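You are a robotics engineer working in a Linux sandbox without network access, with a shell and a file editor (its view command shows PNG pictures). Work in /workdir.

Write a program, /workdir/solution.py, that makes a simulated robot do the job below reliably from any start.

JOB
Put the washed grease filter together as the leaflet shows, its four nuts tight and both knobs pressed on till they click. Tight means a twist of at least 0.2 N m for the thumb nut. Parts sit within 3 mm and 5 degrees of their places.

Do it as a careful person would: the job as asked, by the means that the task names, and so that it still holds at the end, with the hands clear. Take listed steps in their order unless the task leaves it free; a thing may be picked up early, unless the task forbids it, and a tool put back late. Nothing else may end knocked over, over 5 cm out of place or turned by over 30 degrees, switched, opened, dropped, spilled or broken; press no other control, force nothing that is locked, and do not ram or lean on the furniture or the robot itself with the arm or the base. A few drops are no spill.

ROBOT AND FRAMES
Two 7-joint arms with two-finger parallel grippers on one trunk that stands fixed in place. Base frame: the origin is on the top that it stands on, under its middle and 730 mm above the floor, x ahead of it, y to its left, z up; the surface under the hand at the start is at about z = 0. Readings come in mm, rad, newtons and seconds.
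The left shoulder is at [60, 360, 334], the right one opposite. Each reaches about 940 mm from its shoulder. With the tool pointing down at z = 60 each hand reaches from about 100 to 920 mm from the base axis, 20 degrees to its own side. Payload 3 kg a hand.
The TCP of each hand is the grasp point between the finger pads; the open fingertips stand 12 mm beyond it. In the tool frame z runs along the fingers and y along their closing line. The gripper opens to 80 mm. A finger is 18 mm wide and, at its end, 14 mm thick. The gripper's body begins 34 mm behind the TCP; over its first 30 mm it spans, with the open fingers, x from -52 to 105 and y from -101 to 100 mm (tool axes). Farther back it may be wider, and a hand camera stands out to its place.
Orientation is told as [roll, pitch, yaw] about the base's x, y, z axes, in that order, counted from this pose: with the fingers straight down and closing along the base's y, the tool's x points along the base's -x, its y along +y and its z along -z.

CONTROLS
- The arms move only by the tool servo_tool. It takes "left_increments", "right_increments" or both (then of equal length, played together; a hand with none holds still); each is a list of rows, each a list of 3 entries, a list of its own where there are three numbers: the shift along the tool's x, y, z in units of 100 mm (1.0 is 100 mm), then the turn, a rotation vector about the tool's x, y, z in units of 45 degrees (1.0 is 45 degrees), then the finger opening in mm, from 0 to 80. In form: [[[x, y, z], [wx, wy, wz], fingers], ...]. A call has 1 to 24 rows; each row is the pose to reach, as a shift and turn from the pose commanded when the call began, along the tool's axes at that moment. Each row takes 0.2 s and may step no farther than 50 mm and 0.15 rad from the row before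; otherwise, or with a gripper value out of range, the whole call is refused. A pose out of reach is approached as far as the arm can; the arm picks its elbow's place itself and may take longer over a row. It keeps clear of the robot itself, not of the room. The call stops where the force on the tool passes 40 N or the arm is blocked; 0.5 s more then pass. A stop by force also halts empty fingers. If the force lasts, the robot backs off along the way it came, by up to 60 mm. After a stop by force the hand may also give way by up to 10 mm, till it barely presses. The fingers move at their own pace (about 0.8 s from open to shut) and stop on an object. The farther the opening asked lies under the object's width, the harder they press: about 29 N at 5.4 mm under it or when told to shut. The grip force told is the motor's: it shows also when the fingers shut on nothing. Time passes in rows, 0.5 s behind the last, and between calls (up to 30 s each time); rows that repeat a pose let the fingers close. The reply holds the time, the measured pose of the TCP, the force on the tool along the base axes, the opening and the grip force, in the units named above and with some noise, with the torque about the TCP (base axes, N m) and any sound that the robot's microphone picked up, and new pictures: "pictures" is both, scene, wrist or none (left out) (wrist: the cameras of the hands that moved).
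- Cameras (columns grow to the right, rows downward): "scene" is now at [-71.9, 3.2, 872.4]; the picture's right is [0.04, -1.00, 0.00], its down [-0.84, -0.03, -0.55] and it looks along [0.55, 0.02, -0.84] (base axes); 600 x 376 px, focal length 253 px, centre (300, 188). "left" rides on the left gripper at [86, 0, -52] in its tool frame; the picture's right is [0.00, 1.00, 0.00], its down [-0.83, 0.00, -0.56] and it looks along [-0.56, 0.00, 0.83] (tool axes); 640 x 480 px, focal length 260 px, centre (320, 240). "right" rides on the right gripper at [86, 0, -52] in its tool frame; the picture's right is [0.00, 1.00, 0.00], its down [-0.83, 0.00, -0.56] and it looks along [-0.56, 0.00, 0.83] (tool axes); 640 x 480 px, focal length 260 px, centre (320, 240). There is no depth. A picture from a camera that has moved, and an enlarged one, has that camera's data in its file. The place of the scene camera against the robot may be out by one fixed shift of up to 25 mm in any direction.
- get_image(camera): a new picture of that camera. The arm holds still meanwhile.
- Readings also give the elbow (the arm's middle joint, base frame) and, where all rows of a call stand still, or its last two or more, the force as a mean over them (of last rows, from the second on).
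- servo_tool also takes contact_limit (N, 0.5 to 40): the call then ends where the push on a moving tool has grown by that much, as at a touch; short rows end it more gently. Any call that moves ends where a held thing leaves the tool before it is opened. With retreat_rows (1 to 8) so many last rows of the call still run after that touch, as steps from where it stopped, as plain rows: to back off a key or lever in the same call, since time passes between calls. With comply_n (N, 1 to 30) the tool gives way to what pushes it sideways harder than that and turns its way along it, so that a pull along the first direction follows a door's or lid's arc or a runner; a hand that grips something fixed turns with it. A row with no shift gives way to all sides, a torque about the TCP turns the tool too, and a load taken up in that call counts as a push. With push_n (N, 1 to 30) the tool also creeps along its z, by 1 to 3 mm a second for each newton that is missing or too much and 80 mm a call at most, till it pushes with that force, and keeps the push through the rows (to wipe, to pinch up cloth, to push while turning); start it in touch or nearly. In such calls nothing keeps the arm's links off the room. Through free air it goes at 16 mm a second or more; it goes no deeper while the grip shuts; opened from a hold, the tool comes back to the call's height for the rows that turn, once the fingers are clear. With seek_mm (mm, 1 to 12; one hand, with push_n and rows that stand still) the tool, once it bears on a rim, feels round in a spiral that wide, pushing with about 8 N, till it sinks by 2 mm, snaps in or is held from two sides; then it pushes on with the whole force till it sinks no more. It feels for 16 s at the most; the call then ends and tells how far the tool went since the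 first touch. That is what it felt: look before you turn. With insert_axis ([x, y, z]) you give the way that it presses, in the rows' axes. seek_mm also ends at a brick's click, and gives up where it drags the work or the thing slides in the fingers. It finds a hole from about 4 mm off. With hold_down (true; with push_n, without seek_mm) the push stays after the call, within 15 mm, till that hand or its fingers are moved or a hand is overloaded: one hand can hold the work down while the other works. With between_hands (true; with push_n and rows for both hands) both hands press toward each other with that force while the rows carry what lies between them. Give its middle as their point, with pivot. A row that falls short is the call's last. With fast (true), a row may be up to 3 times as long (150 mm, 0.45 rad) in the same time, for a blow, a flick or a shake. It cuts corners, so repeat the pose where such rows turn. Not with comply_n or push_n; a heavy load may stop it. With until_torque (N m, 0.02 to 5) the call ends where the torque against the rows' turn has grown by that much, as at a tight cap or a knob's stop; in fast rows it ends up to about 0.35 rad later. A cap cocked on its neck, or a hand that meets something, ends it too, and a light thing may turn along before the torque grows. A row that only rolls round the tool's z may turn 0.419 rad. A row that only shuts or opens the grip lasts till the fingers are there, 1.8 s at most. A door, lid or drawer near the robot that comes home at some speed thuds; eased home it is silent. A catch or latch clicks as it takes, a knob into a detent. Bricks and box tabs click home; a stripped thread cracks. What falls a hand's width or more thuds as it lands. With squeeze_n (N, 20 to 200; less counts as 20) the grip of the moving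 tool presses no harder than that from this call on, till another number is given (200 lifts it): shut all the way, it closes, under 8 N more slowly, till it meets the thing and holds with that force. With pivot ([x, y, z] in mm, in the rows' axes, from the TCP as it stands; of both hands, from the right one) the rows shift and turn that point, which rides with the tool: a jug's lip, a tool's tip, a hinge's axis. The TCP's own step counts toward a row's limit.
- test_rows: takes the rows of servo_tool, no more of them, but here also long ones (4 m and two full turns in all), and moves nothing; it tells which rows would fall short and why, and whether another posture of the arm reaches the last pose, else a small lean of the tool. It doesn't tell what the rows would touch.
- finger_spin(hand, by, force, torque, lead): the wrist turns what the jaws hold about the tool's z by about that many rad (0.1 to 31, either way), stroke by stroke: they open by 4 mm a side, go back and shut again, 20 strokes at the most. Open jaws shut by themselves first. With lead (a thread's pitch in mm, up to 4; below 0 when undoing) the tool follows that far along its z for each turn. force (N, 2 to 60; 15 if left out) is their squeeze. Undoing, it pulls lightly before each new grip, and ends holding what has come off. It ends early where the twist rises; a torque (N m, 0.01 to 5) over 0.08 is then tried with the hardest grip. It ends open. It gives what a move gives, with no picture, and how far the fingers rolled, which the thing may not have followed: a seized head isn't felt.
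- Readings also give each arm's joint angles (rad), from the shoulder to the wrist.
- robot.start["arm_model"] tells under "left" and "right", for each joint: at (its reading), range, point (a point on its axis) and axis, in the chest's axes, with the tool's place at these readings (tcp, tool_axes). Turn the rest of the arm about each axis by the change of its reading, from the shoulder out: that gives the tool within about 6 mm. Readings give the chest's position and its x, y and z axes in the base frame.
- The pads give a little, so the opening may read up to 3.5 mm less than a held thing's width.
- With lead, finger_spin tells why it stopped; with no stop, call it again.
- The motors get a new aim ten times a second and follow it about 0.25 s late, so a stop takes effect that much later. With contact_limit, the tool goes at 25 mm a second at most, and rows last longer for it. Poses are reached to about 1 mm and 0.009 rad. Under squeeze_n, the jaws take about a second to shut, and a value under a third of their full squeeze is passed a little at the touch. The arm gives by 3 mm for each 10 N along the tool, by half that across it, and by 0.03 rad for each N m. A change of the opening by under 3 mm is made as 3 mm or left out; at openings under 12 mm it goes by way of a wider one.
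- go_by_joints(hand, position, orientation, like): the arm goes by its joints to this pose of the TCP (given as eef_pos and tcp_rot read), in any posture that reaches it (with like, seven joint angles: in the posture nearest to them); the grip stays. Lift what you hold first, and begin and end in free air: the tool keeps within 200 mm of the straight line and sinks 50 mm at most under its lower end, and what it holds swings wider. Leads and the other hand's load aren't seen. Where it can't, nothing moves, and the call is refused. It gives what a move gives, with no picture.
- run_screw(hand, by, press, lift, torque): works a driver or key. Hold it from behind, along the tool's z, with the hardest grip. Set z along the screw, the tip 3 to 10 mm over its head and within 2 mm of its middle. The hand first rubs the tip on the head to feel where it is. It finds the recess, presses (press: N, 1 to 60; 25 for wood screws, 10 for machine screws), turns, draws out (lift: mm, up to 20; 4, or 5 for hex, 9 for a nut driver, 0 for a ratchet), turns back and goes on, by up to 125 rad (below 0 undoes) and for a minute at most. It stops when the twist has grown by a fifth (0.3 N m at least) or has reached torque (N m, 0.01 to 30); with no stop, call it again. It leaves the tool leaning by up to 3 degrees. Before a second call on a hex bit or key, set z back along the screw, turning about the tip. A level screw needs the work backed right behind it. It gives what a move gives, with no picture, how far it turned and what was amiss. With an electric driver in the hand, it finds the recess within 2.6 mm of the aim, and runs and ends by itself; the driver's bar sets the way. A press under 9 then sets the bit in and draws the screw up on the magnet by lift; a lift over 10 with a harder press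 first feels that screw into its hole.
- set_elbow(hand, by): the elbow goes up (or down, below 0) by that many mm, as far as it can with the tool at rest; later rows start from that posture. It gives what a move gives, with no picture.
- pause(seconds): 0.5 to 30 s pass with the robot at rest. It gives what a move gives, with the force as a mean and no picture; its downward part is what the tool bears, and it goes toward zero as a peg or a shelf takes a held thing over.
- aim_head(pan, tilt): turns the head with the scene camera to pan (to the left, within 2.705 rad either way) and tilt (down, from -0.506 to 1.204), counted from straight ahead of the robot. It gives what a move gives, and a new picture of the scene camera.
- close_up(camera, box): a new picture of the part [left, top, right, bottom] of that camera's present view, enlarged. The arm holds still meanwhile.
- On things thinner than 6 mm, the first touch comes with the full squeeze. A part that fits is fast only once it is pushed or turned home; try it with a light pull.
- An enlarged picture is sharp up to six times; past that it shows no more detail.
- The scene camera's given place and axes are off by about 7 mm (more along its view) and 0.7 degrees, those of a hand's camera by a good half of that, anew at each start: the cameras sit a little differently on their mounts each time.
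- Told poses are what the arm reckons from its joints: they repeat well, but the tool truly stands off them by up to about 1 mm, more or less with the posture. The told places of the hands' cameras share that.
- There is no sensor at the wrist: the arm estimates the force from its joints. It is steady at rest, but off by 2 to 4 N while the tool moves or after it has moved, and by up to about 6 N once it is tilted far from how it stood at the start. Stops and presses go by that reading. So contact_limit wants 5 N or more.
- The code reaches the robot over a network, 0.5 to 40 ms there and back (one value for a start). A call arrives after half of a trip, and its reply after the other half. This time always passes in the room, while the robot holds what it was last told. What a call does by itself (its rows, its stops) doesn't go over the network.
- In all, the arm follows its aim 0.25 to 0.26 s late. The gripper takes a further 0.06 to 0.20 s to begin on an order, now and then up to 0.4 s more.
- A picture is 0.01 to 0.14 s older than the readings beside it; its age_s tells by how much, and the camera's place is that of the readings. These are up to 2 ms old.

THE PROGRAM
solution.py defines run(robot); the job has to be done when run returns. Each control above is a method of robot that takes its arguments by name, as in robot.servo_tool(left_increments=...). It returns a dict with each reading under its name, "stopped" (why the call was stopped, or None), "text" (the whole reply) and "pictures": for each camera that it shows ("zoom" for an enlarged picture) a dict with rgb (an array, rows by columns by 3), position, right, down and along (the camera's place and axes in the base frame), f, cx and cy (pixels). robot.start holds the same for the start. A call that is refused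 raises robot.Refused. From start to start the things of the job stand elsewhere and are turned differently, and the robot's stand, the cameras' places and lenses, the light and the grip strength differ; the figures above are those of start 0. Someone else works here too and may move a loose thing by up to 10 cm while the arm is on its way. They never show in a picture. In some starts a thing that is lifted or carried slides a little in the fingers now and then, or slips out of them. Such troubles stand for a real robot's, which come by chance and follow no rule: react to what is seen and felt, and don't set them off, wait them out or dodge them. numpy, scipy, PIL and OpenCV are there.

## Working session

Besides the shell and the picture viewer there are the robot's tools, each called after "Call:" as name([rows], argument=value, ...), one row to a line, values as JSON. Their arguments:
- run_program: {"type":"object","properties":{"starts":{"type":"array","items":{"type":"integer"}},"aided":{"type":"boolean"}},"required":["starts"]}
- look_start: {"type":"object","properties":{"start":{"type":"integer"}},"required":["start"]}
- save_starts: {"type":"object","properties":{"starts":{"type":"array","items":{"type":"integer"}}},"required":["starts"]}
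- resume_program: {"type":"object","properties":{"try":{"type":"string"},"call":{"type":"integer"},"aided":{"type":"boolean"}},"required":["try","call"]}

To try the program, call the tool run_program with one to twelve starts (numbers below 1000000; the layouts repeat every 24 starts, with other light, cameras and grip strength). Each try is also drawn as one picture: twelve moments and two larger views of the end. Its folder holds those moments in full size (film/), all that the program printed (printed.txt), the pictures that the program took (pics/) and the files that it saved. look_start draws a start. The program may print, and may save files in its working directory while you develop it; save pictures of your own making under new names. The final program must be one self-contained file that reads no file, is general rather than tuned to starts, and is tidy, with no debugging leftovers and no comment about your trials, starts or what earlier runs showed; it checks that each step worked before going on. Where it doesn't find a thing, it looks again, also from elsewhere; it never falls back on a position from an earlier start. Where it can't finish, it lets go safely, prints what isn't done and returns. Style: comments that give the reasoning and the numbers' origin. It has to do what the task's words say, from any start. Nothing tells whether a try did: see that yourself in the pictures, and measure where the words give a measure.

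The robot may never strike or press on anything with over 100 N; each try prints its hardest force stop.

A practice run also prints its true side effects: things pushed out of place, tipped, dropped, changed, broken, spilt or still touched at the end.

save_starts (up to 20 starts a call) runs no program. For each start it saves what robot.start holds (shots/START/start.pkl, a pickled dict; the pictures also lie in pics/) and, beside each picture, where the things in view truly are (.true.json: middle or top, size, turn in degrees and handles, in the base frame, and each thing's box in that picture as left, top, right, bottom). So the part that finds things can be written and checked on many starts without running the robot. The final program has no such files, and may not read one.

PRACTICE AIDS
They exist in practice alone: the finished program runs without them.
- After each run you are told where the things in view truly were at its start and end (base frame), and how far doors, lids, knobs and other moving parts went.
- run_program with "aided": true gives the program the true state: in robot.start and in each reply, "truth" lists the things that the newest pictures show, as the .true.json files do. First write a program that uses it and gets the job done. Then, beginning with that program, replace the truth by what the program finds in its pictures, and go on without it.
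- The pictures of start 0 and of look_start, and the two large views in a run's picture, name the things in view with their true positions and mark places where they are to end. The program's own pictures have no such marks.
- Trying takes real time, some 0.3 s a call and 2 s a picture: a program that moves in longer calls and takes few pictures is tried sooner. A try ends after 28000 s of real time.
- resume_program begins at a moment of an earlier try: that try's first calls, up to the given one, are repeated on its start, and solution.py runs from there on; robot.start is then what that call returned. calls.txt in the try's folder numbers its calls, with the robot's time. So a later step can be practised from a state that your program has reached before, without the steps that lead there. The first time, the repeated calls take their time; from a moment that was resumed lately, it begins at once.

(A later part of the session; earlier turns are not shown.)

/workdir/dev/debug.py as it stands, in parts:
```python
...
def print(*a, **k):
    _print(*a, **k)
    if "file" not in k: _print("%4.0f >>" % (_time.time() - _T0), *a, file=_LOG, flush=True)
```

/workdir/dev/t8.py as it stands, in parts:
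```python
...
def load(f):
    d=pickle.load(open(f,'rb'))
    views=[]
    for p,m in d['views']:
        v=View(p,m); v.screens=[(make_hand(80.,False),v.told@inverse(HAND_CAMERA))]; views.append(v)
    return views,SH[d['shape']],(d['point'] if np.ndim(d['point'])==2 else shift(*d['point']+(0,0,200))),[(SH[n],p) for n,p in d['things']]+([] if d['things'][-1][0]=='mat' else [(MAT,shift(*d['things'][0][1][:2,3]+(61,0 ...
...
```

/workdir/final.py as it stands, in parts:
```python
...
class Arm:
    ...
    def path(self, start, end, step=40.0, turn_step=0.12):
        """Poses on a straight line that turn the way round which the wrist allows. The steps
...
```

```bash
cd /workdir && cat src/20_shapes.py
```

```text
# --------------------------------------------------------------------------------- shapes

class Shape:
    """A thing in its own axes: boxes and upright cylinders that fill it, and its sharp edges
    as points that lie `step` apart. A fit turns it about its `middle`."""

    def __init__(self, name, step, middle=(0, 0, 0)):
        self.name, self.step, self.middle = name, step, np.array(middle, float)
        self.boxes, self.cylinders, self.barrels = np.zeros((0, 2, 3)), [], []
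        self.points, self.tangents = np.zeros((0, 3)), np.zeros((0, 3))

    def add_box(self, corner, opposite):
        self.boxes = np.r_[self.boxes, [np.sort([corner, opposite], axis=0)]]

    def add_cylinder(self, x, y, radius, low, high, outlined=True):
        self.cylinders.append((x, y, radius, low, high))
        if outlined:
            self.barrels.append(self.cylinders[-1])

    def line(self, start, end, step=None):
        start, end = np.array(start, float), np.array(end, float)
        count = max(1, round(length(end - start) / (step or self.step)))
        along = (np.arange(count)[:, None] + 0.5) / count
        return start + along * (end - start), np.tile(unit(end - start), (count, 1))

    def add_edge(self, points, tangents):
        self.points, self.tangents = np.r_[self.points, points], np.r_[self.tangents, tangents]

    def add_line(self, start, end, step=None):
        self.add_edge(*self.line(start, end, step))

    def add_ring(self, x, y, radius, z):
        angles = np.linspace(0, 2 * np.pi, max(12, round(5 * radius)), endpoint=False)
        cos, sin = np.cos(angles), np.sin(angles)
        self.add_edge(np.c_[x + radius * cos, y + radius * sin, z + 0 * cos],
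                      np.c_[-sin, cos, 0 * cos])

    def add_prism(self, section, half_length):
        """The edges of a section in (y, z) that is drawn out along x. The ends are sampled
        more closely, since they alone tell where the prism is along its length."""
        for first, second in zip(section, section[1:] + section[:1]):
            self.add_line((-half_length, *first), (half_length, *first))
            for x in (-half_length, half_length):
                self.add_line((x, *first), (x, *second), 2.0)

    def edges_seen_from(self, eye):
        """Points and tangents of the edges and of the cylinders' outlines that an eye sees."""
        parts = [(self.points, self.tangents)]
        for x, y, radius, low, high in self.barrels:
            away = eye[:2] - (x, y)
            spread = np.arccos(min(1.0, radius / max(length(away), 1e-6)))
            for angle in heading(away) + np.array([-spread, spread]):
                foot = (x + radius * np.cos(angle), y + radius * np.sin(angle))
                parts.append(self.line((*foot, low), (*foot, high), 1.5))
        points, tangents = (np.vstack(column) for column in zip(*parts))
        seen = ~self.hides(points, eye)
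        return points[seen], tangents[seen]

    def hides(self, points, eye, margin=-0.25):
        """Which sight lines pass through the body. It is shrunk a little by default, so that
        it doesn't hide the edges on its own face."""
        rays = eye - points
        rays[np.abs(rays) < 1e-6] = 1e-6
        first = (self.boxes[:, None, 0] - margin - points) / rays
        second = (self.boxes[:, None, 1] + margin - points) / rays
        enter = np.maximum(np.minimum(first, second).max(axis=2), 0)
        hidden = (enter < np.minimum(np.maximum(first, second).min(axis=2), 1)).any(axis=0)
        square = (rays[:, :2] ** 2).sum(axis=1)
        for x, y, radius, low, high in self.cylinders:
            off = points[:, :2] - (x, y)
            nearest = -(off * rays[:, :2]).sum(axis=1) / square
            chord = nearest ** 2 - ((off ** 2).sum(axis=1) - (radius + margin) ** 2) / square
            chord = np.sqrt(np.maximum(chord, 0))
            caps = (np.array([[low - margin], [high + margin]]) - points[:, 2]) / rays[:, 2]
            enter = np.maximum(np.maximum(nearest - chord, caps.min(axis=0)), 0)
            hidden |= enter < np.minimum(nearest + chord, caps.max(axis=0))
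        return hidden

    def distance(self, points):
        """How far the nearest of these points is from the body; below 0 inside it."""
        beyond = [np.maximum(self.boxes[:, None, 0] - points,
                             points - self.boxes[:, None, 1]).reshape(-1, 3)]
        for x, y, radius, low, high in self.cylinders:
            beyond.append(np.c_[np.hypot(*(points[:, :2] - (x, y)).T) - radius,
                                np.maximum(low - points[:, 2], points[:, 2] - high)])
        return min(float((np.linalg.norm(np.maximum(out, 0), axis=1)
                          + np.minimum(out.max(axis=1), 0)).min(initial=1e3)) for out in beyond)


def separation(shape, place, other, other_place):
    """The distance between two bodies, as their edge points tell it; below 0 if they overlap."""
    relative = inverse(place) @ other_place
    return min(shape.distance(apply(relative, other.points)),
               other.distance(apply(inverse(relative), shape.points)))


def clearance(point, things):
    """The distance from a point to the nearest of some things, each a shape and its pose."""
    return min(shape.distance(apply(inverse(place), [point])) for shape, place in things)


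# All sizes below are those of the parts themselves, measured in close-ups. A part's own z
# points up as it sits in the finished filter, and starts at its underside.
MAT_TOP = 8.0                     # the mat lies on the robot's own table, which is z = 0
PITCH = 56.0                      # from one baffle to the next
LOWER_LEDGE, UPPER_LEDGE, RIM = 8.0, 16.0, 32.0
STUD_X, STUD_Y, STUD_TOP = 142.0, 74.0, 58.0
BAFFLE_WIDTH, BAFFLE_HEIGHT, SHEET = 36.0, 16.0, 2.0
BAR_WIDTH, BAR_THICKNESS, PIN_TOP = 24.0, 9.5, 19.5
BAR_TOP = RIM + BAR_THICKNESS


def make_frame():
    """Its edges are bevelled, and so show up to 0.8 mm inside the true corners."""
    frame = Shape("frame", 7.0, (0, 0, RIM))
    for side in (-1, 1):
        frame.add_box((131.2 * side, -95, 0), (151.5 * side, 95, RIM))
        frame.add_line((131.2 * side, -86, RIM), (131.2 * side, 86, RIM), 4.0)
        frame.add_line((151.5 * side, -95, RIM), (151.5 * side, 95, RIM), 4.0)
        frame.add_line((-131, 95 * side, 31.3), (131, 95 * side, 31.3))
        for inner, top in ((52.5, 7.2), (71.4, 15.2), (86.2, 31.3)):
            frame.add_box((-132, inner * side, 0), (132, 95 * side, top))
            frame.add_line((-131, inner * side, top), (131, inner * side, top))
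        for x in PITCH * np.array([-1.5, -0.5, 0.5, 1.5]):
            for half, inner, outer, top in ((7.0, 54, 70.5, 16.5), (12.5, 72, 85.5, 24.7)):
                frame.add_box((x - half, inner * side, 0), (x + half, outer * side, top))
                for flank in (x - half, x + half):
                    frame.add_line((flank, inner * side, top), (flank, outer * side, top), 4.0)
        for x in (-STUD_X, STUD_X):
            frame.add_cylinder(x, STUD_Y * side, 2.9, RIM, STUD_TOP - 1)
            frame.add_ring(x, STUD_Y * side, 2.0, STUD_TOP)
    return frame


def make_baffle(name, size, open_up):
    """A channel of sheet steel that lies along x."""
    baffle = Shape(name, 5.0, (0, 0, BAFFLE_HEIGHT / 2))
    baffle.size = np.array([size, BAFFLE_WIDTH, BAFFLE_HEIGHT])
    outer, inner = BAFFLE_WIDTH / 2, BAFFLE_WIDTH / 2 - SHEET
    back, floor, lip = ((0, SHEET, BAFFLE_HEIGHT) if open_up
                        else (BAFFLE_HEIGHT, BAFFLE_HEIGHT - SHEET, 0))
    baffle.add_prism([(-outer, back), (outer, back), (outer, lip), (inner, lip), (inner, floor),
                      (-inner, floor), (-inner, lip), (-outer, lip)], size / 2)
    baffle.add_box((-size / 2, -outer, back), (size / 2, outer, floor))
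    for side in (-1, 1):
        baffle.add_box((-size / 2, inner * side, back), (size / 2, outer * side, lip))
    return baffle


def make_bar(marks_only=False):
    """With marks_only, just those edges that tell where the bar is along its length."""
    bar = Shape("clamp bar", 6.0, (0, 0, BAR_THICKNESS / 2))
    bar.size = np.array([304, BAR_WIDTH, BAR_THICKNESS])
    half, top = BAR_WIDTH / 2 - 0.2, BAR_THICKNESS - 1.5       # where its rounded edges show
    bar.add_prism([(-half, 0), (half, 0), (half, top), (-half, top)], 152)
    bar.add_box((-152, -half, 0), (152, half, top))
    bar.add_cylinder(0, 0, 4, BAR_THICKNESS, PIN_TOP - 1)
    for radius, z in ((4, BAR_THICKNESS), (4, PIN_TOP - 1), (3, PIN_TOP)):
        bar.add_ring(0, 0, radius, z)
    for x in (-STUD_X, STUD_X):
        bar.add_ring(x, 0, 4, BAR_THICKNESS)
    if marks_only:
        across = np.abs(bar.tangents[:, 0]) < 0.9
        bar.points, bar.tangents, bar.barrels = bar.points[across], bar.tangents[across], []
    return bar


def make_nut():
    """A wide head on a narrow collar. Its rounded edges show about 0.2 mm inside the corners."""
    nut = Shape("thumb nut", 1.5, (0, 0, 10.5))
    nut.size, nut.lean = np.array([25.0, 25.0, 16.0]), 0.8        # its tilt on rim and collar
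    nut.add_cylinder(0, 0, 8, 0, 5.6)
    nut.add_cylinder(0, 0, 13, 5.6, 15.4)
    nut.add_cylinder(0, 0, 12.4, 5, 16, outlined=False)
    for radius, z in ((3.5, 0), (7.8, 0.2), (8, 5), (12.9, 5.2), (12.8, 15.7), (3.5, 15.8)):
        nut.add_ring(0, 0, radius, z)
    return nut


def make_knob():
    """A rounded head on a stem that has the hole for the pin."""
    knob = Shape("knob", 1.5, (0, 0, 16.5))
    knob.size, knob.lean = np.array([27.0, 27.0, 24.0]), 1.15     # its tilt on rim and stem
    knob.add_cylinder(0, 0, 8, 0, 11)
    knob.add_cylinder(0, 0, 13.5, 12.5, 20.6)
    knob.add_cylinder(0, 0, 10.6, 10.5, 24, outlined=False)
    for radius, z in ((4.3, 0), (8, 0), (13.5, 12.5), (13.5, 20.6), (10.6, 24)):
        knob.add_ring(0, 0, radius, z)
    return knob


def make_leaflet():
    """An A3 sheet: y along its foot, z up its face, and its stand behind it at x < 0."""
    leaflet = Shape("leaflet", 8.0, (0, 0, 0))
    leaflet.add_box((-60, -210, 0), (0, 210, 297))
    for y in (-210, 210):
        leaflet.add_line((0, y, 0), (0, y, 297))
    for z in (0, 297):
        leaflet.add_line((0, -210, z), (0, 210, z))
    for y in (-101, 0, 101):                    # the printed lines between its panels
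        leaflet.add_line((0, y, 8), (0, y, 265))
    return leaflet


def make_mat():
    mat = Shape("mat", 10.0, (0, 0, MAT_TOP))
    mat.add_box((-175, -460, 0), (175, 460, MAT_TOP))
    for side in (-1, 1):
        mat.add_line((175 * side, -460, MAT_TOP), (175 * side, 460, MAT_TOP))
        mat.add_line((-175, 460 * side, MAT_TOP), (175, 460 * side, MAT_TOP), 5.0)
    return mat


def make_frame_block():
    """The room that the frame takes up once it is full."""
    block = Shape("room of the frame", 1.0)
    block.add_box((-152, -95, 0), (152, 95, RIM))
    return block


MAT, FRAME_BLOCK = make_mat(), make_frame_block()
FRAME, BAR, NUT, KNOB, LEAFLET = make_frame(), make_bar(), make_nut(), make_knob(), make_leaflet()
SHORT = make_baffle("short baffle", 140.0, open_up=True)
LONG = make_baffle("long baffle", 170.0, open_up=False)
BAR_MARKS = make_bar(marks_only=True)
ROUND = (NUT, KNOB)
LEAFLET_LEAN = shift(z=4) @ turn(-np.radians(30) * Y)         # how its stand holds it
HAND_CAMERA = pose(np.array([[0, 1, 0], [-0.8269, 0, -0.5623], [-0.5623, 0, 0.8269]]).T,
                   (86.36, 0, -52.06))          # as the readings tell it, in the tool's axes


@functools.lru_cache(maxsize=64)
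def make_hand(opening, with_camera=True):
    """The gripper in the tool's axes, as the other hand's camera shows it from the side."""
    hand = Shape("hand", 12.0)
    for side in (-1, 1):
        for half, inner, outer, tip, root in ((9, 0, 14.3, 12, -5), (10, 0, 19.5, -5, -13),
                                              (10.5, 2, 25.5, -13, -34)):
            hand.add_box((-half, side * (opening / 2 + inner), root),
                         (half, side * (opening / 2 + outer), tip))
    hand.add_box((-22, -101, -46), (22, 101, -34))
    hand.add_box((-32, -104, -105), (32, 104, -46))
    hand.add_box((-52, -45, -105), (-32, 45, -42))         # the box opposite the camera
    hand.add_box((-55, -55, -290), (55, 55, -105))         # the wrist
    if with_camera:
        hand.add_box((74, -22, -78), (97, 22, -46))
        hand.add_box((30, -22, -88), (106, 22, -58))
    hand.points = np.array([(x, y, z) for box in hand.boxes
                            for x in box[:, 0] for y in box[:, 1] for z in box[:, 2]])
    return hand


def make_finger_edges(opening):
    """The straight edges that a hand's camera sees of its own fingers, in the tool's axes,
    measured from how they move as the fingers open."""
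    fingers = Shape("fingers", 1.0, HAND_CAMERA[:3, 3])
    for start, end in (((8.24, 9.53, 10.11), (8.60, 9.44, -2.08)),
                       ((9.05, 14.13, 8.83), (9.15, 14.21, -2.65)),
                       ((9.22, 15.14, -6.02), (10.29, 22.64, -18.97)),
                       ((8.65, 7.86, -6.17), (9.86, 15.43, -19.40)),
                       ((10.36, 25.20, -22.60), (10.41, 25.24, -29.10)),
                       ((10.16, 11.58, -24.00), (10.09, 11.52, -29.71)),
                       ((8.68, 7.31, -6.01), (8.48, 0.69, -5.86)),
                       ((-9.51, 6.31, -5.80), (-9.50, 0.61, -5.65)),
                       ((7.06, 10.34, 10.81), (6.09, 3.33, 11.41))):
        for side in (-1, 1):
            fingers.add_line(*((np.array([start, end]) + opening / 2 * Y) * (1, side, 1)))
    return fingers
```

```bash
cd /workdir && cat src/50_arm.py
```

```text
# ----------------------------------------------------------------------------------- arms

DOWN = pose(np.diag([-1.0, 1.0, -1.0]))        # the tool at roll = pitch = yaw = 0
TURN_STEP = np.radians(0.5)        # the finest turn that the motors aim at
MOST_ROWS = 22                     # a call takes 24
HAND_FOCAL, HAND_PICTURE = 260.5, np.array([640.0, 480.0])     # px; only to aim close-ups
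SHOULDER_TURN = 1.3                # near a right angle its housing may meet the sill behind it


def tool_at(place, yaw=0.0, pitch=0.0):
    return shift(*place) @ turn(yaw * Z) @ turn(pitch * Y) @ DOWN


class Arm:
    """One arm with its gripper and camera. Both arms share `latest`, the newest reply."""

    def __init__(self, robot, side, latest):
        self.robot, self.side, self.latest = robot, side, latest
        self.sign = 1 if side == "left" else -1
        self.shoulder = np.array([60.0, 360.0 * self.sign, 334.0])
        self.aim, self.opening = self.tool, 80.0
        self.mount, self.calibrated = np.eye(4), False     # the camera's true pose in its told one
        self.load = self.grasp = self.held = None          # a part, its grip, its pose in hand

    def read(self, name):
        return self.latest[f"{self.side}_{name}"]

    @property
    def tool(self):
        axes = Rotation.from_euler("xyz", self.read("tcp_rot")).as_matrix()
        return pose(axes, self.read("eef_pos")) @ DOWN

    @property
    def gap(self):
        return self.read("finger_gap")

    @property
    def holds(self):
        """Whether the fingers stand as far apart as the grip on their load would have them."""
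        return bool(self.load) and (max(0.7, self.grasp.width - 3.5) < self.gap
                                    < self.grasp.width + self.grasp.spread + 2)

    def bodies(self, tool):
        """Hand and load with their poses, for a pose of the tool."""
        load = [(self.load.shape, tool @ self.held)] if self.load else []
        return [(make_hand(self.opening or self.grasp.width), tool)] + load

    def ask(self, control, **arguments):
        try:
            return getattr(self.robot, control)(**arguments)
        except self.robot.Refused as refusal:
            raise Miss(f"{control} was refused: {refusal}") from refusal

    def call(self, control, **arguments):
        """Use a control that moves the robot, and keep its readings."""
        reply = self.ask(control, **arguments)
        self.latest.update(reply)
        if abs(self.read("joint angles")[0]) > 1.35: log("Q1", self.side, control, np.round(self.read("joint angles"), 1), show(self.tool @ DOWN))
        if reply["stopped"] and "40 N" in reply["stopped"] or reply.get("heard"): log("!!", reply["stopped"], reply.get("heard"))
        return reply

    def lean_and_twist(self, tool):
        """A tool's orientation as a lean from straight down (a rotation vector) after a twist
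        about the vertical. The twist counts from the middle of the last joint's range, which
        is 45 degrees off the line from the shoulder, and so runs from -2.86 to 2.86."""
        lean = swing(-Z, tool[:3, 2])
        yaw = heading((inverse(lean) @ tool @ DOWN)[:3, 0])
        return turn_of(lean), wrap(yaw - self.mid_yaw(tool[:3, 3]))

    def mid_yaw(self, place):
        return heading(place - self.shoulder) - self.sign * np.pi / 4

    def path(self, start, end, step=40.0, turn_step=0.12):
        """Poses on a straight line that turn the way round which the wrist allows. The steps
        keep a fifth under a row's limits of 50 mm and 0.15 rad."""
        (lean, twist), (last_lean, last_twist) = map(self.lean_and_twist, (start, end))
        spin = last_twist - twist + wrap(self.mid_yaw(end[:3, 3]) - self.mid_yaw(start[:3, 3]))
        count = int(max(length(end[:3, 3] - start[:3, 3]) / step,
                        (abs(spin) + length(last_lean - lean)) / turn_step)) + 1
        yaw = twist + self.mid_yaw(start[:3, 3])
        return [shift(*(start[:3, 3] + part * (end[:3, 3] - start[:3, 3])))
                @ turn(lean + part * (last_lean - lean)) @ tool_at((0, 0, 0), yaw + part * spin)
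                for part in np.arange(1, count + 1) / count]

    def rows(self, poses):
        """Poses as servo_tool takes them: from the aim, in units of 100 mm and 45 degrees."""
        steps = [inverse(self.aim) @ target for target in poses]
        return {f"{self.side}_increments": [
            [(step[:3, 3] / 100).tolist(), (turn_of(step) / (np.pi / 4)).tolist(), self.opening]
            for step in steps]}

    def wrist(self, tool):
        """Where the wrist joint is: 207 mm behind the TCP and 88 mm toward the shoulder."""
        behind, along = apply(tool, -207 * Z), tool[:3, 2]
        inward = self.shoulder - behind
        return behind + 88 * unit(inward - (inward @ along) * along)

    def elbow(self, wrist):
        """Where the elbow is when it is up. Upper arm and forearm are 327 and 393 mm long."""
        span, along = length(wrist - self.shoulder), unit(wrist - self.shoulder)
        out = (span ** 2 + 327 ** 2 - 393 ** 2) / (2 * span)
        return (self.shoulder + out * along
                + np.sqrt(max(327 ** 2 - out ** 2, 0)) * unit(Z - along[2] * along))

    def bend(self, tool):
        """How far the wrist is bent down from straight. The forearm's own axis is 0.21 rad off
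        the line from elbow to wrist."""
        wrist = self.wrist(tool)
        across = unit(np.cross(Z, wrist - self.shoulder))
        return np.arcsin(np.cross(unit(wrist - self.elbow(wrist)), tool[:3, 2]) @ across) - 0.21

    def strain(self, tool):
        """Below 1 where the arm should reach a pose. Its joints let the wrist be 213 to 719 mm
        from the shoulder; a little of that, and of the twist, is kept in reserve. A wrist that
        is nearly straight counts as strained too, since it may flip over or swing the elbow."""
        span = length(self.wrist(tool) - self.shoulder)
        return max(span / 705, 228 / span, abs(self.lean_and_twist(tool)[1]) / 2.7,
                   min(0.97, 0.88 - 0.3 * self.bend(tool)))

    def eased(self, tool):
        """The pose, farther out or in if need be. Near its shoulder the arm is in its own way."""
        outward = unit((tool[:3, 3] - self.shoulder) * (1, 1, 0))
        while length(self.wrist(tool) - self.shoulder) < 240:
            tool = shift(*10 * outward) @ tool
        while length(self.wrist(tool) - self.shoulder) > 710:
            tool = shift(*-10 * outward) @ tool
        return tool

    def spine(self, tool):
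        """Points along upper arm and forearm."""
        wrist = self.wrist(tool)
        elbow = self.elbow(wrist)
        return np.r_[np.linspace(self.shoulder, elbow, 10), np.linspace(elbow, wrist, 12)]

    def tour(self, targets, step=40.0, turn_step=0.12):
        """The paths from the aim through some poses in turn."""
        poses = [self.aim]
        for target in targets:
            poses += self.path(poses[-1], target, step, turn_step)
        return poses[1:]

    def shoulder_turns(self, poses):
        """How far the first joint would be turned at each of some poses. The arm follows its
        rows by the smallest change of those joints that aren't at a stop."""
        model = self.robot.start["arm_model"][self.side]
        low, high = np.transpose(model["range"])
        angles, turns = np.array(self.read("joint angles")), []
        for target in np.repeat(poses, 2, axis=0):          # two steps of Newton's method each
            chain, points, axes = shift(*self.latest["chest position"]), [], []
            for point, axis, change in zip(model["point"], model["axis"], angles - model["at"]):
                points.append(apply(chain, point))
                axes.append(chain[:3, :3] @ axis)
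                chain = chain @ turned_about(np.eye(4), point, turn(change * np.array(axis)))
            tool = chain @ pose(np.transpose(model["tool_axes"]), model["tcp"])
            effects = np.c_[np.cross(axes, tool[:3, 3] - points) / 1e3, axes]       # m and rad
            error = np.r_[(target - tool)[:3, 3] / 1e3, turn_of(target @ inverse(tool))]
            for _ in range(2):
                damped = effects.T @ effects + 1e-3 * np.eye(6)
                moved = angles + effects @ np.linalg.solve(damped, error)
                effects[(moved < low) | (moved > high)] = 0
            angles = moved
            turns.append(abs(angles[0]))
        return turns[1::2]

    def reaches(self, *targets):
        """Ask the robot whether it could go through these poses in turn."""
        rows = self.rows(self.tour(targets, 400.0, 1.2))
        try:
            return "every row is in reach" in self.ask("test_rows", **rows)["text"]
        except Miss:
            return False

    def follow(self, poses, **options):
        """Play some poses. Rows count from the pose last commanded, so that is kept track of;
        after a stop or a push only the measured pose tells where it is."""
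        reply = self.call("servo_tool", **self.rows(poses), **options)
        self.aim = poses[-1]
        if reply["stopped"] or self.error(self.aim) > 2.5:
            self.aim = self.tool
        return reply

    def move(self, target, step=40.0, **options):
        """Go straight to a pose. The reply's "stopped" tells of anything in the way."""
        for _ in range(6):
            poses = self.path(self.aim, target, step)
            reply = self.follow(poses[:MOST_ROWS], **options)
            if reply["stopped"] or len(poses) <= MOST_ROWS:
                break
        return reply

    def fly(self, target):
        """Go through free air, and bring the elbow back up. That is done on the way, too,
        wherever the shoulder would otherwise turn too far."""
        left = np.inf
        while True:
            poses = self.path(self.aim, target)
            turns = np.r_[self.shoulder_turns(poses[:MOST_ROWS]), np.inf]
            count = max(2, np.argmax(turns > SHOULDER_TURN))
            reply = self.follow(poses[:count])
            if not reply["stopped"]:
                self.lift_elbow()
            if reply["stopped"] or not count < len(poses) < left:
                return reply
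            left = len(poses)

    def move_by(self, vector, step=40.0, **options):
        return self.move(shift(*vector) @ self.aim, step, **options)

    def roll(self, place, twist, sink, **options):
        """Turn the upright tool about a place to a twist, sinking by so many mm on the way.
        A row that only rolls may turn 0.419 rad; the first one rights the tool."""
        twist_now = self.lean_and_twist(self.aim)[1]
        parts = np.linspace(0, 1, int(abs(twist - twist_now) / 0.38) + 2)
        return self.follow([tool_at(place - sink * part * Z, self.mid_yaw(place) + twist_now
                                    + part * (twist - twist_now)) for part in parts], **options)

    def settle(self, target):
        """Come as close to a pose as the motors can. They take their aim in whole steps of
        1 mm and half a degree along and about the base's axes, so only such steps are asked."""
        for _ in range(3):
            tool = self.tool
            steps = np.round(0.9 * np.r_[target[:3, 3] - tool[:3, 3],
                                         turn_of(target @ inverse(tool)) / TURN_STEP])
            if not steps.any():
                break
            self.move(shift(*steps[:3])
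                      @ turned_about(self.aim, self.aim[:3, 3], turn(steps[3:] * TURN_STEP)))

    @property
    def twisted(self):
        """Whether the elbow has drifted round or the wrist has flipped over. Either may happen
        where two joints' axes pass through one line. The elbow would in the end come down on
        the leaflet, and the wrist soon meets its stop."""
        angles = self.read("joint angles")
        return abs(angles[2]) > 0.7 or abs(angles[4]) > 2.0

    def lift_elbow(self):
        """Each sideways move swings the elbow a little, and so lower. Bring it back up."""
        sag = self.elbow(self.wrist(self.tool))[2] - self.read("elbow")[2]
        if sag > (10 if abs(self.read("joint angles")[0]) < SHOULDER_TURN - 0.2 else 6):
            self.call("set_elbow", hand=self.side, by=float(sag))
            log("elbow", self.side, sag, np.round(self.read("joint angles")[:3], 1), show(inverse(self.aim) @ self.tool), self.latest["stopped"])

    def untwist(self, place):
        """Go by the joints into the plain posture, with the tool straight ahead of the shoulder."""
        try:
            self.call("go_by_joints", hand=self.side, position=place.tolist(),
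                      orientation=[0, 0, 0], like=[0, 0, 0, 2.0, 0, 1.1, 0])
        except Miss:
            print(f"The {self.side} arm stays in its awkward posture.")
        self.aim = self.tool
        log("untwisted", np.round(self.read("joint angles"), 1).tolist(), show(self.tool @ DOWN))

    def error(self, target, lever=100.0):
        """How far the tool is from a pose, with its turn counted at a lever's end."""
        off = inverse(self.tool) @ target
        return max(length(off[:3, 3]), lever * length(turn_of(off)))

    def grip(self, opening, **options):
        self.opening = float(opening)
        return self.follow([self.aim] * 2, **options)

    def snap(self, box):
        reply = self.ask("close_up", camera=self.side, box=[float(edge) for edge in box])
        return reply["pictures"]["zoom"]

    def view(self, picture):
        return View(picture, self.mount, [(make_hand(self.gap, False), self.tool)])

    def look(self, points, margin=12.0):
        """A view that just holds these points and a margin in mm, enlarged six times at most."""
        local = apply(inverse(self.tool @ HAND_CAMERA @ self.mount), points)
        depth = np.maximum(local[:, 2:], 30)
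        low, high = (np.clip(pick((local[:, :2] + side * margin) / depth, axis=0) * HAND_FOCAL
                             + HAND_PICTURE / 2, 0, HAND_PICTURE)
                     for side, pick in ((-1, np.min), (1, np.max)))
        half = HAND_PICTURE / 2 * max(((high - low) / HAND_PICTURE).max(), 1 / 6)
        middle = np.clip((low + high) / 2, half, HAND_PICTURE - half)
        return self.view(self.snap([*(middle - half), *(middle + half)]))

    def look_all(self):
        return self.view(self.snap([0, 0, *HAND_PICTURE]))

    def look_wide(self):
        """The whole picture at twice its size, joined from four close-ups. Each has an
        exposure of its own, which is evened out along the seams."""
        pictures = [self.snap([x, y, x + 320, y + 240]) for y in (0, 240) for x in (0, 320)]
        a, b, c, d = (np.asarray(picture["rgb"], np.float32) for picture in pictures)

        def evened(tile, own_edge, other_edge):
            return tile * np.median((other_edge.mean(axis=2) + 1) / (own_edge.mean(axis=2) + 1))

        b, c = evened(b, b[:, :2], a[:, -2:]), evened(c, c[:2], a[-2:])
        d = evened(d, d[:2], b[-2:])
        return self.view(dict(pictures[0], rgb=np.vstack([np.hstack([a, b]), np.hstack([c, d])])))
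```

```bash
cd /workdir && ls runs/046_start16/pics | head -8; sed -n 300,395p runs/046_start16/calls.txt | awk '{printf "%s:%s:%s  ", $1,$2,$4} END {print ""}'; ls runs/046_start16/pics | grep png | sed -n 95,175p | tr '\n' ' '; cat dev/r12.py; cat dev/build.sh; cat dev/mont.py
```

```text
000_left.json
000_left.png
000_right.json
000_right.png
000_scene.json
000_scene.png
003_zoom.json
003_zoom.png
300:467.4:test_rows  301:467.4:test_rows  302:470.8:servo_tool  303:470.8:close_up  304:471.8:test_rows  305:473.2:servo_tool  306:473.2:close_up  307:474.1:servo_tool  308:474.8:servo_tool  309:475.5:servo_tool  310:478.6:servo_tool  311:479.7:servo_tool  312:480.8:servo_tool  313:482.1:servo_tool  314:486.3:servo_tool  315:490.8:servo_tool  316:490.8:close_up  317:492.1:servo_tool  318:492.1:close_up  319:494.2:servo_tool  320:494.2:close_up  321:526.0:servo_tool  322:526.0:close_up  323:530.1:servo_tool  324:530.1:close_up  325:530.1:close_up  326:530.1:close_up  327:530.1:close_up  328:533.6:servo_tool  329:533.6:close_up  330:533.6:close_up  331:533.6:close_up  332:533.6:close_up  333:567.1:servo_tool  334:570.3:servo_tool  335:570.3:close_up  336:574.4:servo_tool  337:574.4:close_up  338:574.4:close_up  339:574.4:close_up  340:574.4:close_up  341:577.9:servo_tool  342:577.9:close_up  343:577.9:close_up  344:577.9:close_up  345:577.9:close_up  346:611.4:servo_tool  347:614.7:servo_tool  348:614.7:close_up  349:618.7:servo_tool  350:618.7:close_up  351:618.7:close_up  352:618.7:close_up  353:618.7:close_up  354:622.2:servo_tool  355:622.2:close_up  356:622.2:close_up  357:622.3:close_up  358:622.3:close_up  359:655.7:servo_tool  360:659.0:servo_tool  361:659.0:close_up  362:661.1:servo_tool  363:661.1:close_up  364:662.4:servo_tool  365:662.4:close_up  366:693.9:servo_tool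  367:693.9:close_up  368:697.2:servo_tool  369:697.2:close_up  370:697.2:close_up  371:697.3:close_up  372:697.3:close_up  373:700.0:servo_tool  374:700.0:close_up  375:700.0:close_up  376:700.0:close_up  377:700.0:close_up  378:733.0:servo_tool  379:736.2:servo_tool  380:736.2:close_up  381:739.5:servo_tool  382:739.5:close_up  383:739.6:close_up  384:739.6:close_up  385:739.6:close_up  386:743.1:servo_tool  387:743.1:close_up  388:743.1:close_up  389:743.1:close_up  390:743.1:close_up  391:776.5:servo_tool  392:779.1:servo_tool  393:779.1:close_up  394:782.6:servo_tool  395:782.6:close_up  
354_zoom.png 356_zoom.png 359_zoom.png 361_zoom.png 362_zoom.png 363_zoom.png 364_zoom.png 366_zoom.png 367_zoom.png 368_zoom.png 369_zoom.png 373_zoom.png 375_zoom.png 376_zoom.png 377_zoom.png 378_zoom.png 380_zoom.png 381_zoom.png 382_zoom.png 383_zoom.png 387_zoom.png 389_zoom.png 390_zoom.png 391_zoom.png 392_zoom.png 394_zoom.png 395_zoom.png 396_zoom.png 397_zoom.png 401_zoom.png 403_zoom.png 405_zoom.png 408_zoom.png 410_zoom.png 411_zoom.png 412_zoom.png 413_zoom.png 415_zoom.png 416_zoom.png 417_zoom.png 418_zoom.png 422_zoom.png 424_zoom.png 425_zoom.png 426_zoom.png 427_zoom.png 429_zoom.png 430_zoom.png 431_zoom.png 432_zoom.png 436_zoom.png 438_zoom.png 439_zoom.png 440_zoom.png 441_zoom.png 443_zoom.png 444_zoom.png 445_zoom.png 446_zoom.png 450_zoom.png 452_zoom.png 454_zoom.png 457_zoom.png 460_zoom.png 470_zoom.png 471_zoom.png 474_zoom.png 475_zoom.png 479_zoom.png 480_zoom.png 483_zoom.png 485_zoom.png 487_zoom.png 488_zoom.png 489_zoom.png 490_zoom.png 492_zoom.png 493_zoom.png 494_zoom.png 495_zoom.png 499_zoom.png _run = run
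def run(robot):
    global make_seats
    _ms = make_seats
    def make_seats():
        seats = _ms()
        for s in seats[:11]: s.filled = True
        return seats
    plain, n = Job.tighten, [0]
    def tighten(self, *a):
        plain(self, *a); n[0] += 1
        if n[0] == 2: raise Miss("TEST: pretend not tight")
    Job.tighten = tighten
    pp, m = Job.push, [0]
    def push(self, arm, force, **o):
        if force == FIRM:
            m[0] += 1
            if m[0] == 1: force = 2
        return pp(self, arm, force, **o)
    Job.push = push
    _run(robot)
cd /workdir; cat src/*.py dev/debug.py $@ > solution.py; cp solution.py dev/sol.py
import cv2,sys,numpy as np
def mont(ims,out='v/a.png',cols=3,scale=1.0,gamma=1.0):
    ims=[cv2.imread(i) if isinstance(i,str) else i for i in ims]
    H=max(i.shape[0] for i in ims); W=max(i.shape[1] for i in ims)
    ims=[np.pad(i,((0,H-i.shape[0]),(0,W-i.shape[1]),(0,0))) for i in ims]
    while len(ims)%cols: ims.append(np.zeros_like(ims[0]))
    m=np.vstack([np.hstack(ims[i:i+cols]) for i in range(0,len(ims),cols)])
    if gamma!=1: m=(255*(m/255.)**gamma).astype(np.uint8)
    if scale!=1: m=cv2.resize(m,None,fx=scale,fy=scale,interpolation=cv2.INTER_AREA)
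    cv2.imwrite(out,m)
if __name__=='__main__':
    mont(sys.argv[4:],cols=int(sys.argv[1]),scale=float(sys.argv[2]),gamma=float(sys.argv[3]))
```

```bash
cd /workdir && cat runs/046_start16/pics/354_zoom.json; echo; python3 - <<'E'
import glob,json,os
fs=sorted(glob.glob('runs/046_start16/pics/*_zoom.json'), key=lambda f:int(os.path.basename(f).split('_')[0]))
for i,f in enumerate(fs):
    d=json.load(open(f))
    if 40<i<125: print(os.path.basename(f)[:4], [round(x) for x in d['position']], round(d['f']), end=' | ')
E
cat dev/debug.py
```

```text
{"position": [578.1, -53.6, 335.8], "right": [-0.0004, 1.0, 0.0041], "down": [0.9563, -0.0008, 0.2927], "along": [0.2927, 0.004, -0.9563], "f": 305.1, "cx": 314.0, "cy": 281.1, "age_s": 0.085}
154_ [426, -246, 169] 438 | 157_ [409, -252, 118] 410 | 161_ [354, -262, 337] 394 | 163_ [454, -331, 336] 378 | 165_ [353, -402, 335] 393 | 169_ [477, -251, 171] 442 | 172_ [460, -258, 119] 414 | 179_ [462, -260, 149] 345 | 181_ [348, -53, 147] 260 | 183_ [349, -52, 101] 260 | 186_ [352, -53, 82] 260 | 189_ [353, -53, 132] 260 | 193_ [354, -124, 191] 260 | 198_ [452, 308, 170] 372 | 201_ [453, 307, 120] 336 | 209_ [347, -137, 148] 260 | 211_ [349, -137, 110] 260 | 214_ [353, -138, 91] 260 | 217_ [353, -138, 140] 260 | 221_ [352, -68, 200] 260 | 224_ [525, 309, 170] 371 | 227_ [523, 308, 119] 335 | 237_ [344, 30, 148] 260 | 239_ [346, 29, 110] 260 | 244_ [350, 29, 91] 260 | 247_ [350, 30, 140] 260 | 250_ [351, -41, 199] 260 | 253_ [588, 192, 169] 366 | 257_ [586, 189, 120] 329 | 266_ [530, -79, 148] 260 | 269_ [531, -79, 110] 260 | 273_ [526, -80, 92] 260 | 276_ [525, -78, 142] 260 | 279_ [524, -9, 203] 260 | 282_ [395, 565, 147] 496 | 285_ [350, 566, 92] 510 | 297_ [353, 509, 334] 353 | 299_ [453, 439, 335] 407 | 304_ [352, 369, 335] 353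 | 308_ [350, 373, 173] 374 | 311_ [321, 368, 124] 329 | 318_ [342, 368, 159] 264 | 323_ [527, -23, 147] 260 | 325_ [527, -22, 110] 260 | 328_ [524, -24, 91] 260 | 331_ [523, -24, 140] 260 | 334_ [524, -95, 200] 260 | 338_ [574, 37, 169] 319 | 341_ [576, 35, 118] 284 | 352_ [478, 16, 335] 276 | 354_ [578, -54, 336] 305 | 356_ [479, -122, 335] 275 | 359_ [522, -52, 265] 407 | 361_ [435, -329, 486] 521 | 362_ [435, -329, 486] 521 | 363_ [435, -329, 486] 521 | 364_ [435, -329, 486] 521 | 366_ [434, 231, 485] 521 | 367_ [434, 231, 485] 521 | 368_ [434, 231, 485] 521 | 369_ [434, 231, 485] 521 | 373_ [524, -51, 264] 404 | 375_ [434, -330, 486] 521 | 376_ [434, -330, 486] 521 | 377_ [434, -330, 486] 521 | 378_ [434, -330, 486] 521 | 380_ [434, 232, 485] 521 | 381_ [434, 232, 485] 521 | 382_ [434, 232, 485] 521 | 383_ [434, 232, 485] 521 | 387_ [523, -52, 266] 407 | 389_ [432, -329, 485] 521 | 390_ [432, -329, 485] 521 | 391_ [432, -329, 485] 521 | 392_ [432, -329, 485] 521 | 394_ [435, 230, 485] 521 | 395_ [435, 230, 485] 521 | 396_ [435, 230, 485] 521 | 397_ [435, 230, 485] 521 | 401_ [353, 15, 334] 298 | 403_ [451, -53, 334] 303 | 405_ [351, -124, 334] 297 | 408_ [522, -51, 265] 404 | 410_ [431, -332, 484] 521 | 
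import time as _time
np.set_printoptions(precision=2, suppress=True, linewidth=200)
_T0 = _time.time(); _N = [0]; _LOG = open("log.txt", "a")
def log(*a):
    a = [x[:x.index(" (")].replace("stopped in row ", "stop") + x[x.index("):"):][1:26] if isinstance(x, str) and x.startswith("stopped in row") else x for x in a]
    print(f"{_time.time()-_T0:4.0f}", *[round(float(x), 2) if isinstance(x, (float, np.floating)) else x for x in a], flush=True, file=_LOG)
def show(p):
    return "(%.1f %.1f %.1f|%.1f %.1f %.1f)" % (*p[:3, 3], *np.degrees(turn_of(p)))
def keep(view, items):
    im = np.clip(255 * (view.rgb[:, :, ::-1] / 255) ** 0.75, 0, 255).astype(np.uint8).copy()
    for sh, pl in items:
        P, N, off, w = match_edges(sh, pl, view, 0.6)
        for u, q in zip(view.project(P)[0], w):
            cv2.circle(im, tuple(np.round(u * 16).astype(int).tolist()), 14, (0, 255, 0) if q > .4 else (0, 0, 255), -1, cv2.LINE_AA, 4)
    _N[0] += 1
    cv2.imwrite(f"k{_N[0]:03d}.jpg", im); print("k%d" % _N[0], end=" ", file=_LOG)
import pickle as _pickle
def dump(tag, views, shape, point, things):
    _pickle.dump(dict(views=[(dict(v.picture, rgb=np.asarray(v.rgb).astype(np.uint8)), v.mount) for v in views], shape=shape.name, point=point, things=[(s.name, p) for s, p in things]), open(f"{tag}{_N[0]:03d}.pkl", "wb"))
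import builtins; _print = builtins.print
def print(*a, **k):
    _print(*a, **k)
    if "file" not in k: _print("%4.0f >>" % (_time.time() - _T0), *a, file=_LOG, flush=True)
```

```bash
cd /workdir && P=runs/046_start16/pics; python3 dev/mont.py 3 0.7 0.7 $P/338_zoom.png $P/341_zoom.png $P/352_zoom.png $P/354_zoom.png $P/356_zoom.png $P/359_zoom.png
```

```text
(no output)
```

View /workdir/v/a.png

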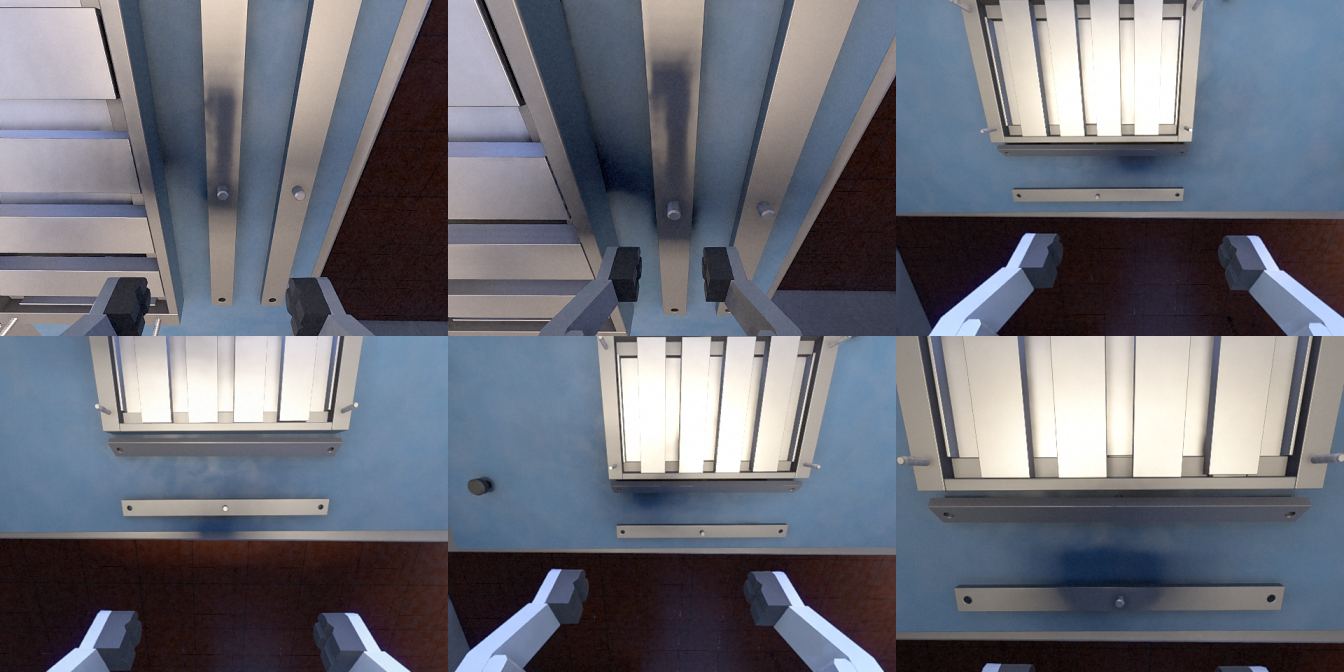

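```bash
cd /workdir && cp -r src src_046 && cp final.py final_046.py && grep -n "^def \|^class " src/40_find.py src/30_vision.py && sed -n '/^class Part/,/^def find_parts/p' src/40_find.py | head -150
```

```text
src/40_find.py:3:class Plan:
src/40_find.py:25:def edge_field(rgb, inside):
src/40_find.py:37:def peaks(image, span, least):
src/40_find.py:43:def find_oblongs(view, size, top, end_heights):
src/40_find.py:81:def find_blobs(view, shape, height):
src/40_find.py:101:def ground_at(mat, points, margin=0.0):
src/40_find.py:107:def at_rest(shape, spot, mat, margin):
src/40_find.py:118:def attitudes(shape):
src/40_find.py:125:def ways_to_lie(shape, place, mat):
src/40_find.py:140:def resting(shape, place):
src/40_find.py:147:def along_bar(place, views, others=()):
src/40_find.py:155:def find_frame(view, bench):
src/40_find.py:166:def find_mat(views, frame):
src/40_find.py:177:def find_leaflet(views, mat):
src/40_find.py:201:def greenness(view, points):
src/40_find.py:208:def mat_level(view, mat):
src/40_find.py:221:def on_table(mat, point):
src/40_find.py:227:class Part:
src/40_find.py:240:def find_steel(view, shape, mat, screens):
src/40_find.py:265:def steel_merit(fit):
src/40_find.py:272:def with_shadow(ways):
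src/40_find.py:278:def find_round(view, shape, mat, screens):
src/40_find.py:296:def overlap(first, second):
src/40_find.py:305:def find_parts(view, mat, screens):
src/40_find.py:321:def strange_strokes(view, things):
src/40_find.py:336:def strange_lines(views, things):
src/40_find.py:358:def fallen_steel(views, shape, near, things):
src/40_find.py:378:def fallen_round(views, shape, near, things):
src/40_find.py:393:def is_known(shape, place, things):
src/40_find.py:399:def find_fallen(views, shape, last, things):
src/40_find.py:434:def find_mount(view, tool, opening):
src/30_vision.py:3:class View:
src/30_vision.py:62:def sample(image, pixels):
src/30_vision.py:68:def match_edges(shape, place, view, reach, others=()):
src/30_vision.py:110:class Fit:
src/30_vision.py:156:def best_fit(shape, guesses, views, coarse, fine, keep=3, **options):
class Part:
    """A loose part as it is believed to lie. merit tells how sure that is, from 0 to 1."""

    def __init__(self, shape, place, merit, fallen=False):
        self.shape, self.place, self.merit = shape, place, merit
        self.fallen = fallen       # measured from several sides, since it may lie on anything
        self.misses = 0            # how often taking it has been tried in vain

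    @property
    def middle(self):
        return apply(self.place, self.shape.middle)


def find_steel(view, shape, mat, screens):
    """Fits of what may be baffles or bars of one kind, on the mat or across its edge."""
    height = shape.size[2]
    top = MAT_TOP + height
    face = np.array([(x, y, 0) for x in np.linspace(-0.45, 0.45, 24) for y in (-0.3, 0, 0.3)])
    level, fits = mat_level(view, mat), []
    for spot in find_oblongs(view, shape.size[:2], top, [top, MAT_TOP + SHEET]):
        points = apply(spot, face * shape.size)
        steel = view.sees(points, screens) & (greenness(view, points) < level)
        if (len(fits) == 16 or not on_table(mat, spot[:3, 3])
                or steel.reshape(6, -1).mean(axis=1).min() < 0.55):      # in every sixth of it
            continue
        guesses = []
        for guess in ways_to_lie(shape, spot, mat):
            middle = apply(guess, height * Z)
            guess = shift(*view.slide(spot[:3, 3], middle[2]) - middle) @ guess
            # Those long edges that were found may be the lower ones.
            guesses += [guess @ shift(y=y) for y in (0, -5, 5)]
        fits.append(best_fit(shape, guesses, [view], (3, 2), (1.5, 1, 1), keep=2, others=screens,
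                             **resting(shape, spot)))
    for fit in fits:
        fit.merit = steel_merit(fit)
    return [fit for fit in fits if fit.merit > 0.3]


def steel_merit(fit):
    """Only the ends tell a short baffle from a long one, or a bar from the mat's edge."""
    along = apply(inverse(fit.place), fit.points)[:, 0]
    ends = [fit.borne[side * along > fit.shape.size[0] / 2 - 0.5] for side in (-1, 1)]
    return np.sqrt(fit.support * min(end.sum() / max(len(end) + 1, 15) for end in ends))


def with_shadow(ways):
    """More guesses for a nut or knob, since its shadow draws its spot off by up to 12 mm."""
    return ways + [shift(x, y) @ way for way in ways if abs(way[2, 2]) > 0.9
                   for x in (-8, 0, 8) for y in (-8, 0, 8) if x or y]


def find_round(view, shape, mat, screens):
    """Fits of what may be nuts or knobs. From afar their edges tell little, so the colour's
    contrast counts toward their merit."""
    fits = []
    for point, contrast in find_blobs(view, shape, MAT_TOP + shape.size[2] * 0.7):
        if (len(fits) == 10 or not on_table(mat, point)
                or not view.sees(point + np.array([20 * Y, -20 * Y]), screens).any()
                or not view.sees(point[None], screens)[0]
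                or clearance(point, screens) < 7):
            continue
        spot = shift(*view.slide(point, ground_at(mat, point) + 12) - shape.middle)
        fit = best_fit(shape, with_shadow(ways_to_lie(shape, spot, mat)), [view], (4, 2.5),
                       (2, 1.5, 1), others=screens, **resting(shape, spot))
        fit.merit = min(contrast, 1.0) * fit.support
        fits.append(fit)
    return [fit for fit in fits if fit.merit > 0.15]


def overlap(first, second):
    """Whether two fits claim the same piece of ground."""
    def covers(fit, other):
        spine = np.linspace(-0.4, 0.4, 25)[:, None] * other.shape.size * X + other.shape.middle
        local = apply(inverse(fit.place) @ other.place, spine) - fit.shape.middle
        return (np.abs(local) < np.maximum(fit.shape.size / 2, (0, 0, 14)) + 2).all(axis=1).any()
    return covers(first, second) or covers(second, first)


def find_parts(view, mat, screens):
```

```bash
cd /workdir && sed -n '/^def find_fallen/,$p' src/40_find.py; sed -n '/^def ground_at/,/^def /p' src/40_find.py; cat dev/r10.py dev/n.py dev/ed.py dev/lg.sh
```

```text
def find_fallen(views, shape, last, things):
    """The fit of a part that lies at or round its last pose, on whatever it fell on; or None.
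    Its height and tilt are unknown, so it takes views from several sides."""
    finder = fallen_round if shape in ROUND else fallen_steel
    starts = itertools.islice(filter(None, finder(views, shape, last[:3, 3], things)), 14)
    fits = []
    for guesses in [[shift(x, y) @ last for x in (0, -4, 4) for y in (0, -4, 4)], *starts]:
        fit = best_fit(shape, guesses, views, (4, 2.5), (2, 1.5, 1, 0.7), keep=4, others=things)
        if shape not in ROUND:     # the edge that was seen may have been cut off at both ends
            fit = best_fit(shape, [fit.place @ shift(x) for x in range(-39, 40, 3)], views, (2,),
                           (1.5, 1, 0.7), keep=4, others=things)
        fits.append(fit)
    known = [(view, match_edges(*thing, view, 1.2, things[:i] + things[i + 1:]))
             for view in views for i, thing in enumerate(things)]

    def gain(fit):
        """The frame has many edges that could be a part's. But a part would hide those behind
        it, so what the pictures show of them counts against it."""
        back = inverse(fit.place)
        return fit.score - sum(
            (borne[shape.hides(apply(back, points), apply(back, view.eye), 1.0)] - 0.3).sum()
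            for view, (points, _, _, borne) in known)

    def believable(fit):
        """It has to be new, rest on something, and not be sunk into the frame."""
        gaps = [separation(shape, fit.place, *thing) for thing in things]
        return (min(fit.score, gain(fit)) > 40 and not is_known(shape, fit.place, things)
                and (fit.support > 0.35 if shape in ROUND else steel_merit(fit) > 0.45)
                and min(*gaps, apply(fit.place, shape.points)[:, 2].min()) < 6
                and all(gap > -4 for gap, (other, _) in zip(gaps, things) if other is FRAME))

    log("fallen", [(round(f.support, 2), round(f.score), round(gain(f)), believable(f), "(%.0f %.0f %.0f)" % tuple(f.middle), "roll %.0f" % np.degrees(np.arctan2(f.place[2, 1], f.place[2, 2]))) for f in sorted(fits, key=lambda f: -gain(f))[:4]])
    return max(filter(believable, fits), key=gain, default=None)


def find_mount(view, tool, opening):
    """The hand camera's true pose in its told one, from where its fingers show; or None.
    It is off by some 2.3 mm across its view, 3.6 mm along it and 0.25 degrees."""
    guesses = [shift(*view.told[:3, :3] @ (right, down, along)) @ tool for right in range(-6, 7, 3)
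               for down in range(-6, 7, 4) for along in (-6, 0, 6)]
    fit = best_fit(make_finger_edges(opening), guesses, [view], (3, 2, 1.5), (1, 0.7, 0.5, 0.3),
                   slack=(4, 4, 4, 0.01, 0.01, 0.01))
    return inverse(view.told) @ tool @ inverse(fit.place) @ view.told if fit.support > 0.6 else None


def ground_at(mat, points, margin=0.0):
    """The height of mat or table under some points, with the mat taken wider by a margin."""
    local = apply(inverse(mat), points)[..., :2]
    return MAT_TOP * (np.abs(local) < MAT.boxes[0, 1, :2] + margin).all(axis=-1)


def at_rest(shape, spot, mat, margin):
_run = run
def run(robot):
    global make_seats
    _ms = make_seats
    def make_seats():
        seats = _ms()
        for s in seats[:FILLED]: s.filled = True
        return seats
    plain, first = Job.survey, [1]
    def survey(self):
        plain(self)
        if first:
            first.clear(); self.search(self.bench.seats[FILLED].shape, shift(*POINT))
    Job.survey = survey
    plain_fill = Job.fill
    def fill(self, seat):
        if self.bench.seats[FILLED].filled: raise Lost("enough")
        plain_fill(self, seat)
    Job.fill = fill
    _run(robot)
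_run2 = run
def run(robot):
    global FILLED, POINT
    FILLED, POINT = 14, (324, 417, 13)
    _run2(robot)
def sub(f,a,b):
    f='/workdir/src/'+{'H':'10_head','S':'20_shapes','V':'30_vision','F':'40_find','A':'50_arm','P':'60_plan','J':'70_job'}[f]+'.py'
    s=open(f).read(); assert s.count(a)==1,(f,a[:60],s.count(a)); open(f,'w').write(s.replace(a,b))
def between(f,a,b,new):
    f='/workdir/src/'+{'H':'10_head','S':'20_shapes','V':'30_vision','F':'40_find','A':'50_arm','P':'60_plan','J':'70_job'}[f]+'.py'
    s=open(f).read(); assert s.count(a)==1,(f,a[:60],s.count(a)); i=s.index(a); j=s.index(b,i+1) if b else len(s); open(f,'w').write(s[:i]+new+s[j:])
# usage: lg.sh run pattern before after
grep -n -m${5:-1} -B$3 -A$4 -E "$2" /workdir/runs/$1/log.txt | sed 's/stopped in row \([0-9]*\) ([a-z]* hand)/stop\1/; s/; the commanded pose.*//; s/ q3 .*//; s/np.float64//g' | cut -d- -f2- | cut -c1-${6:-190}
```

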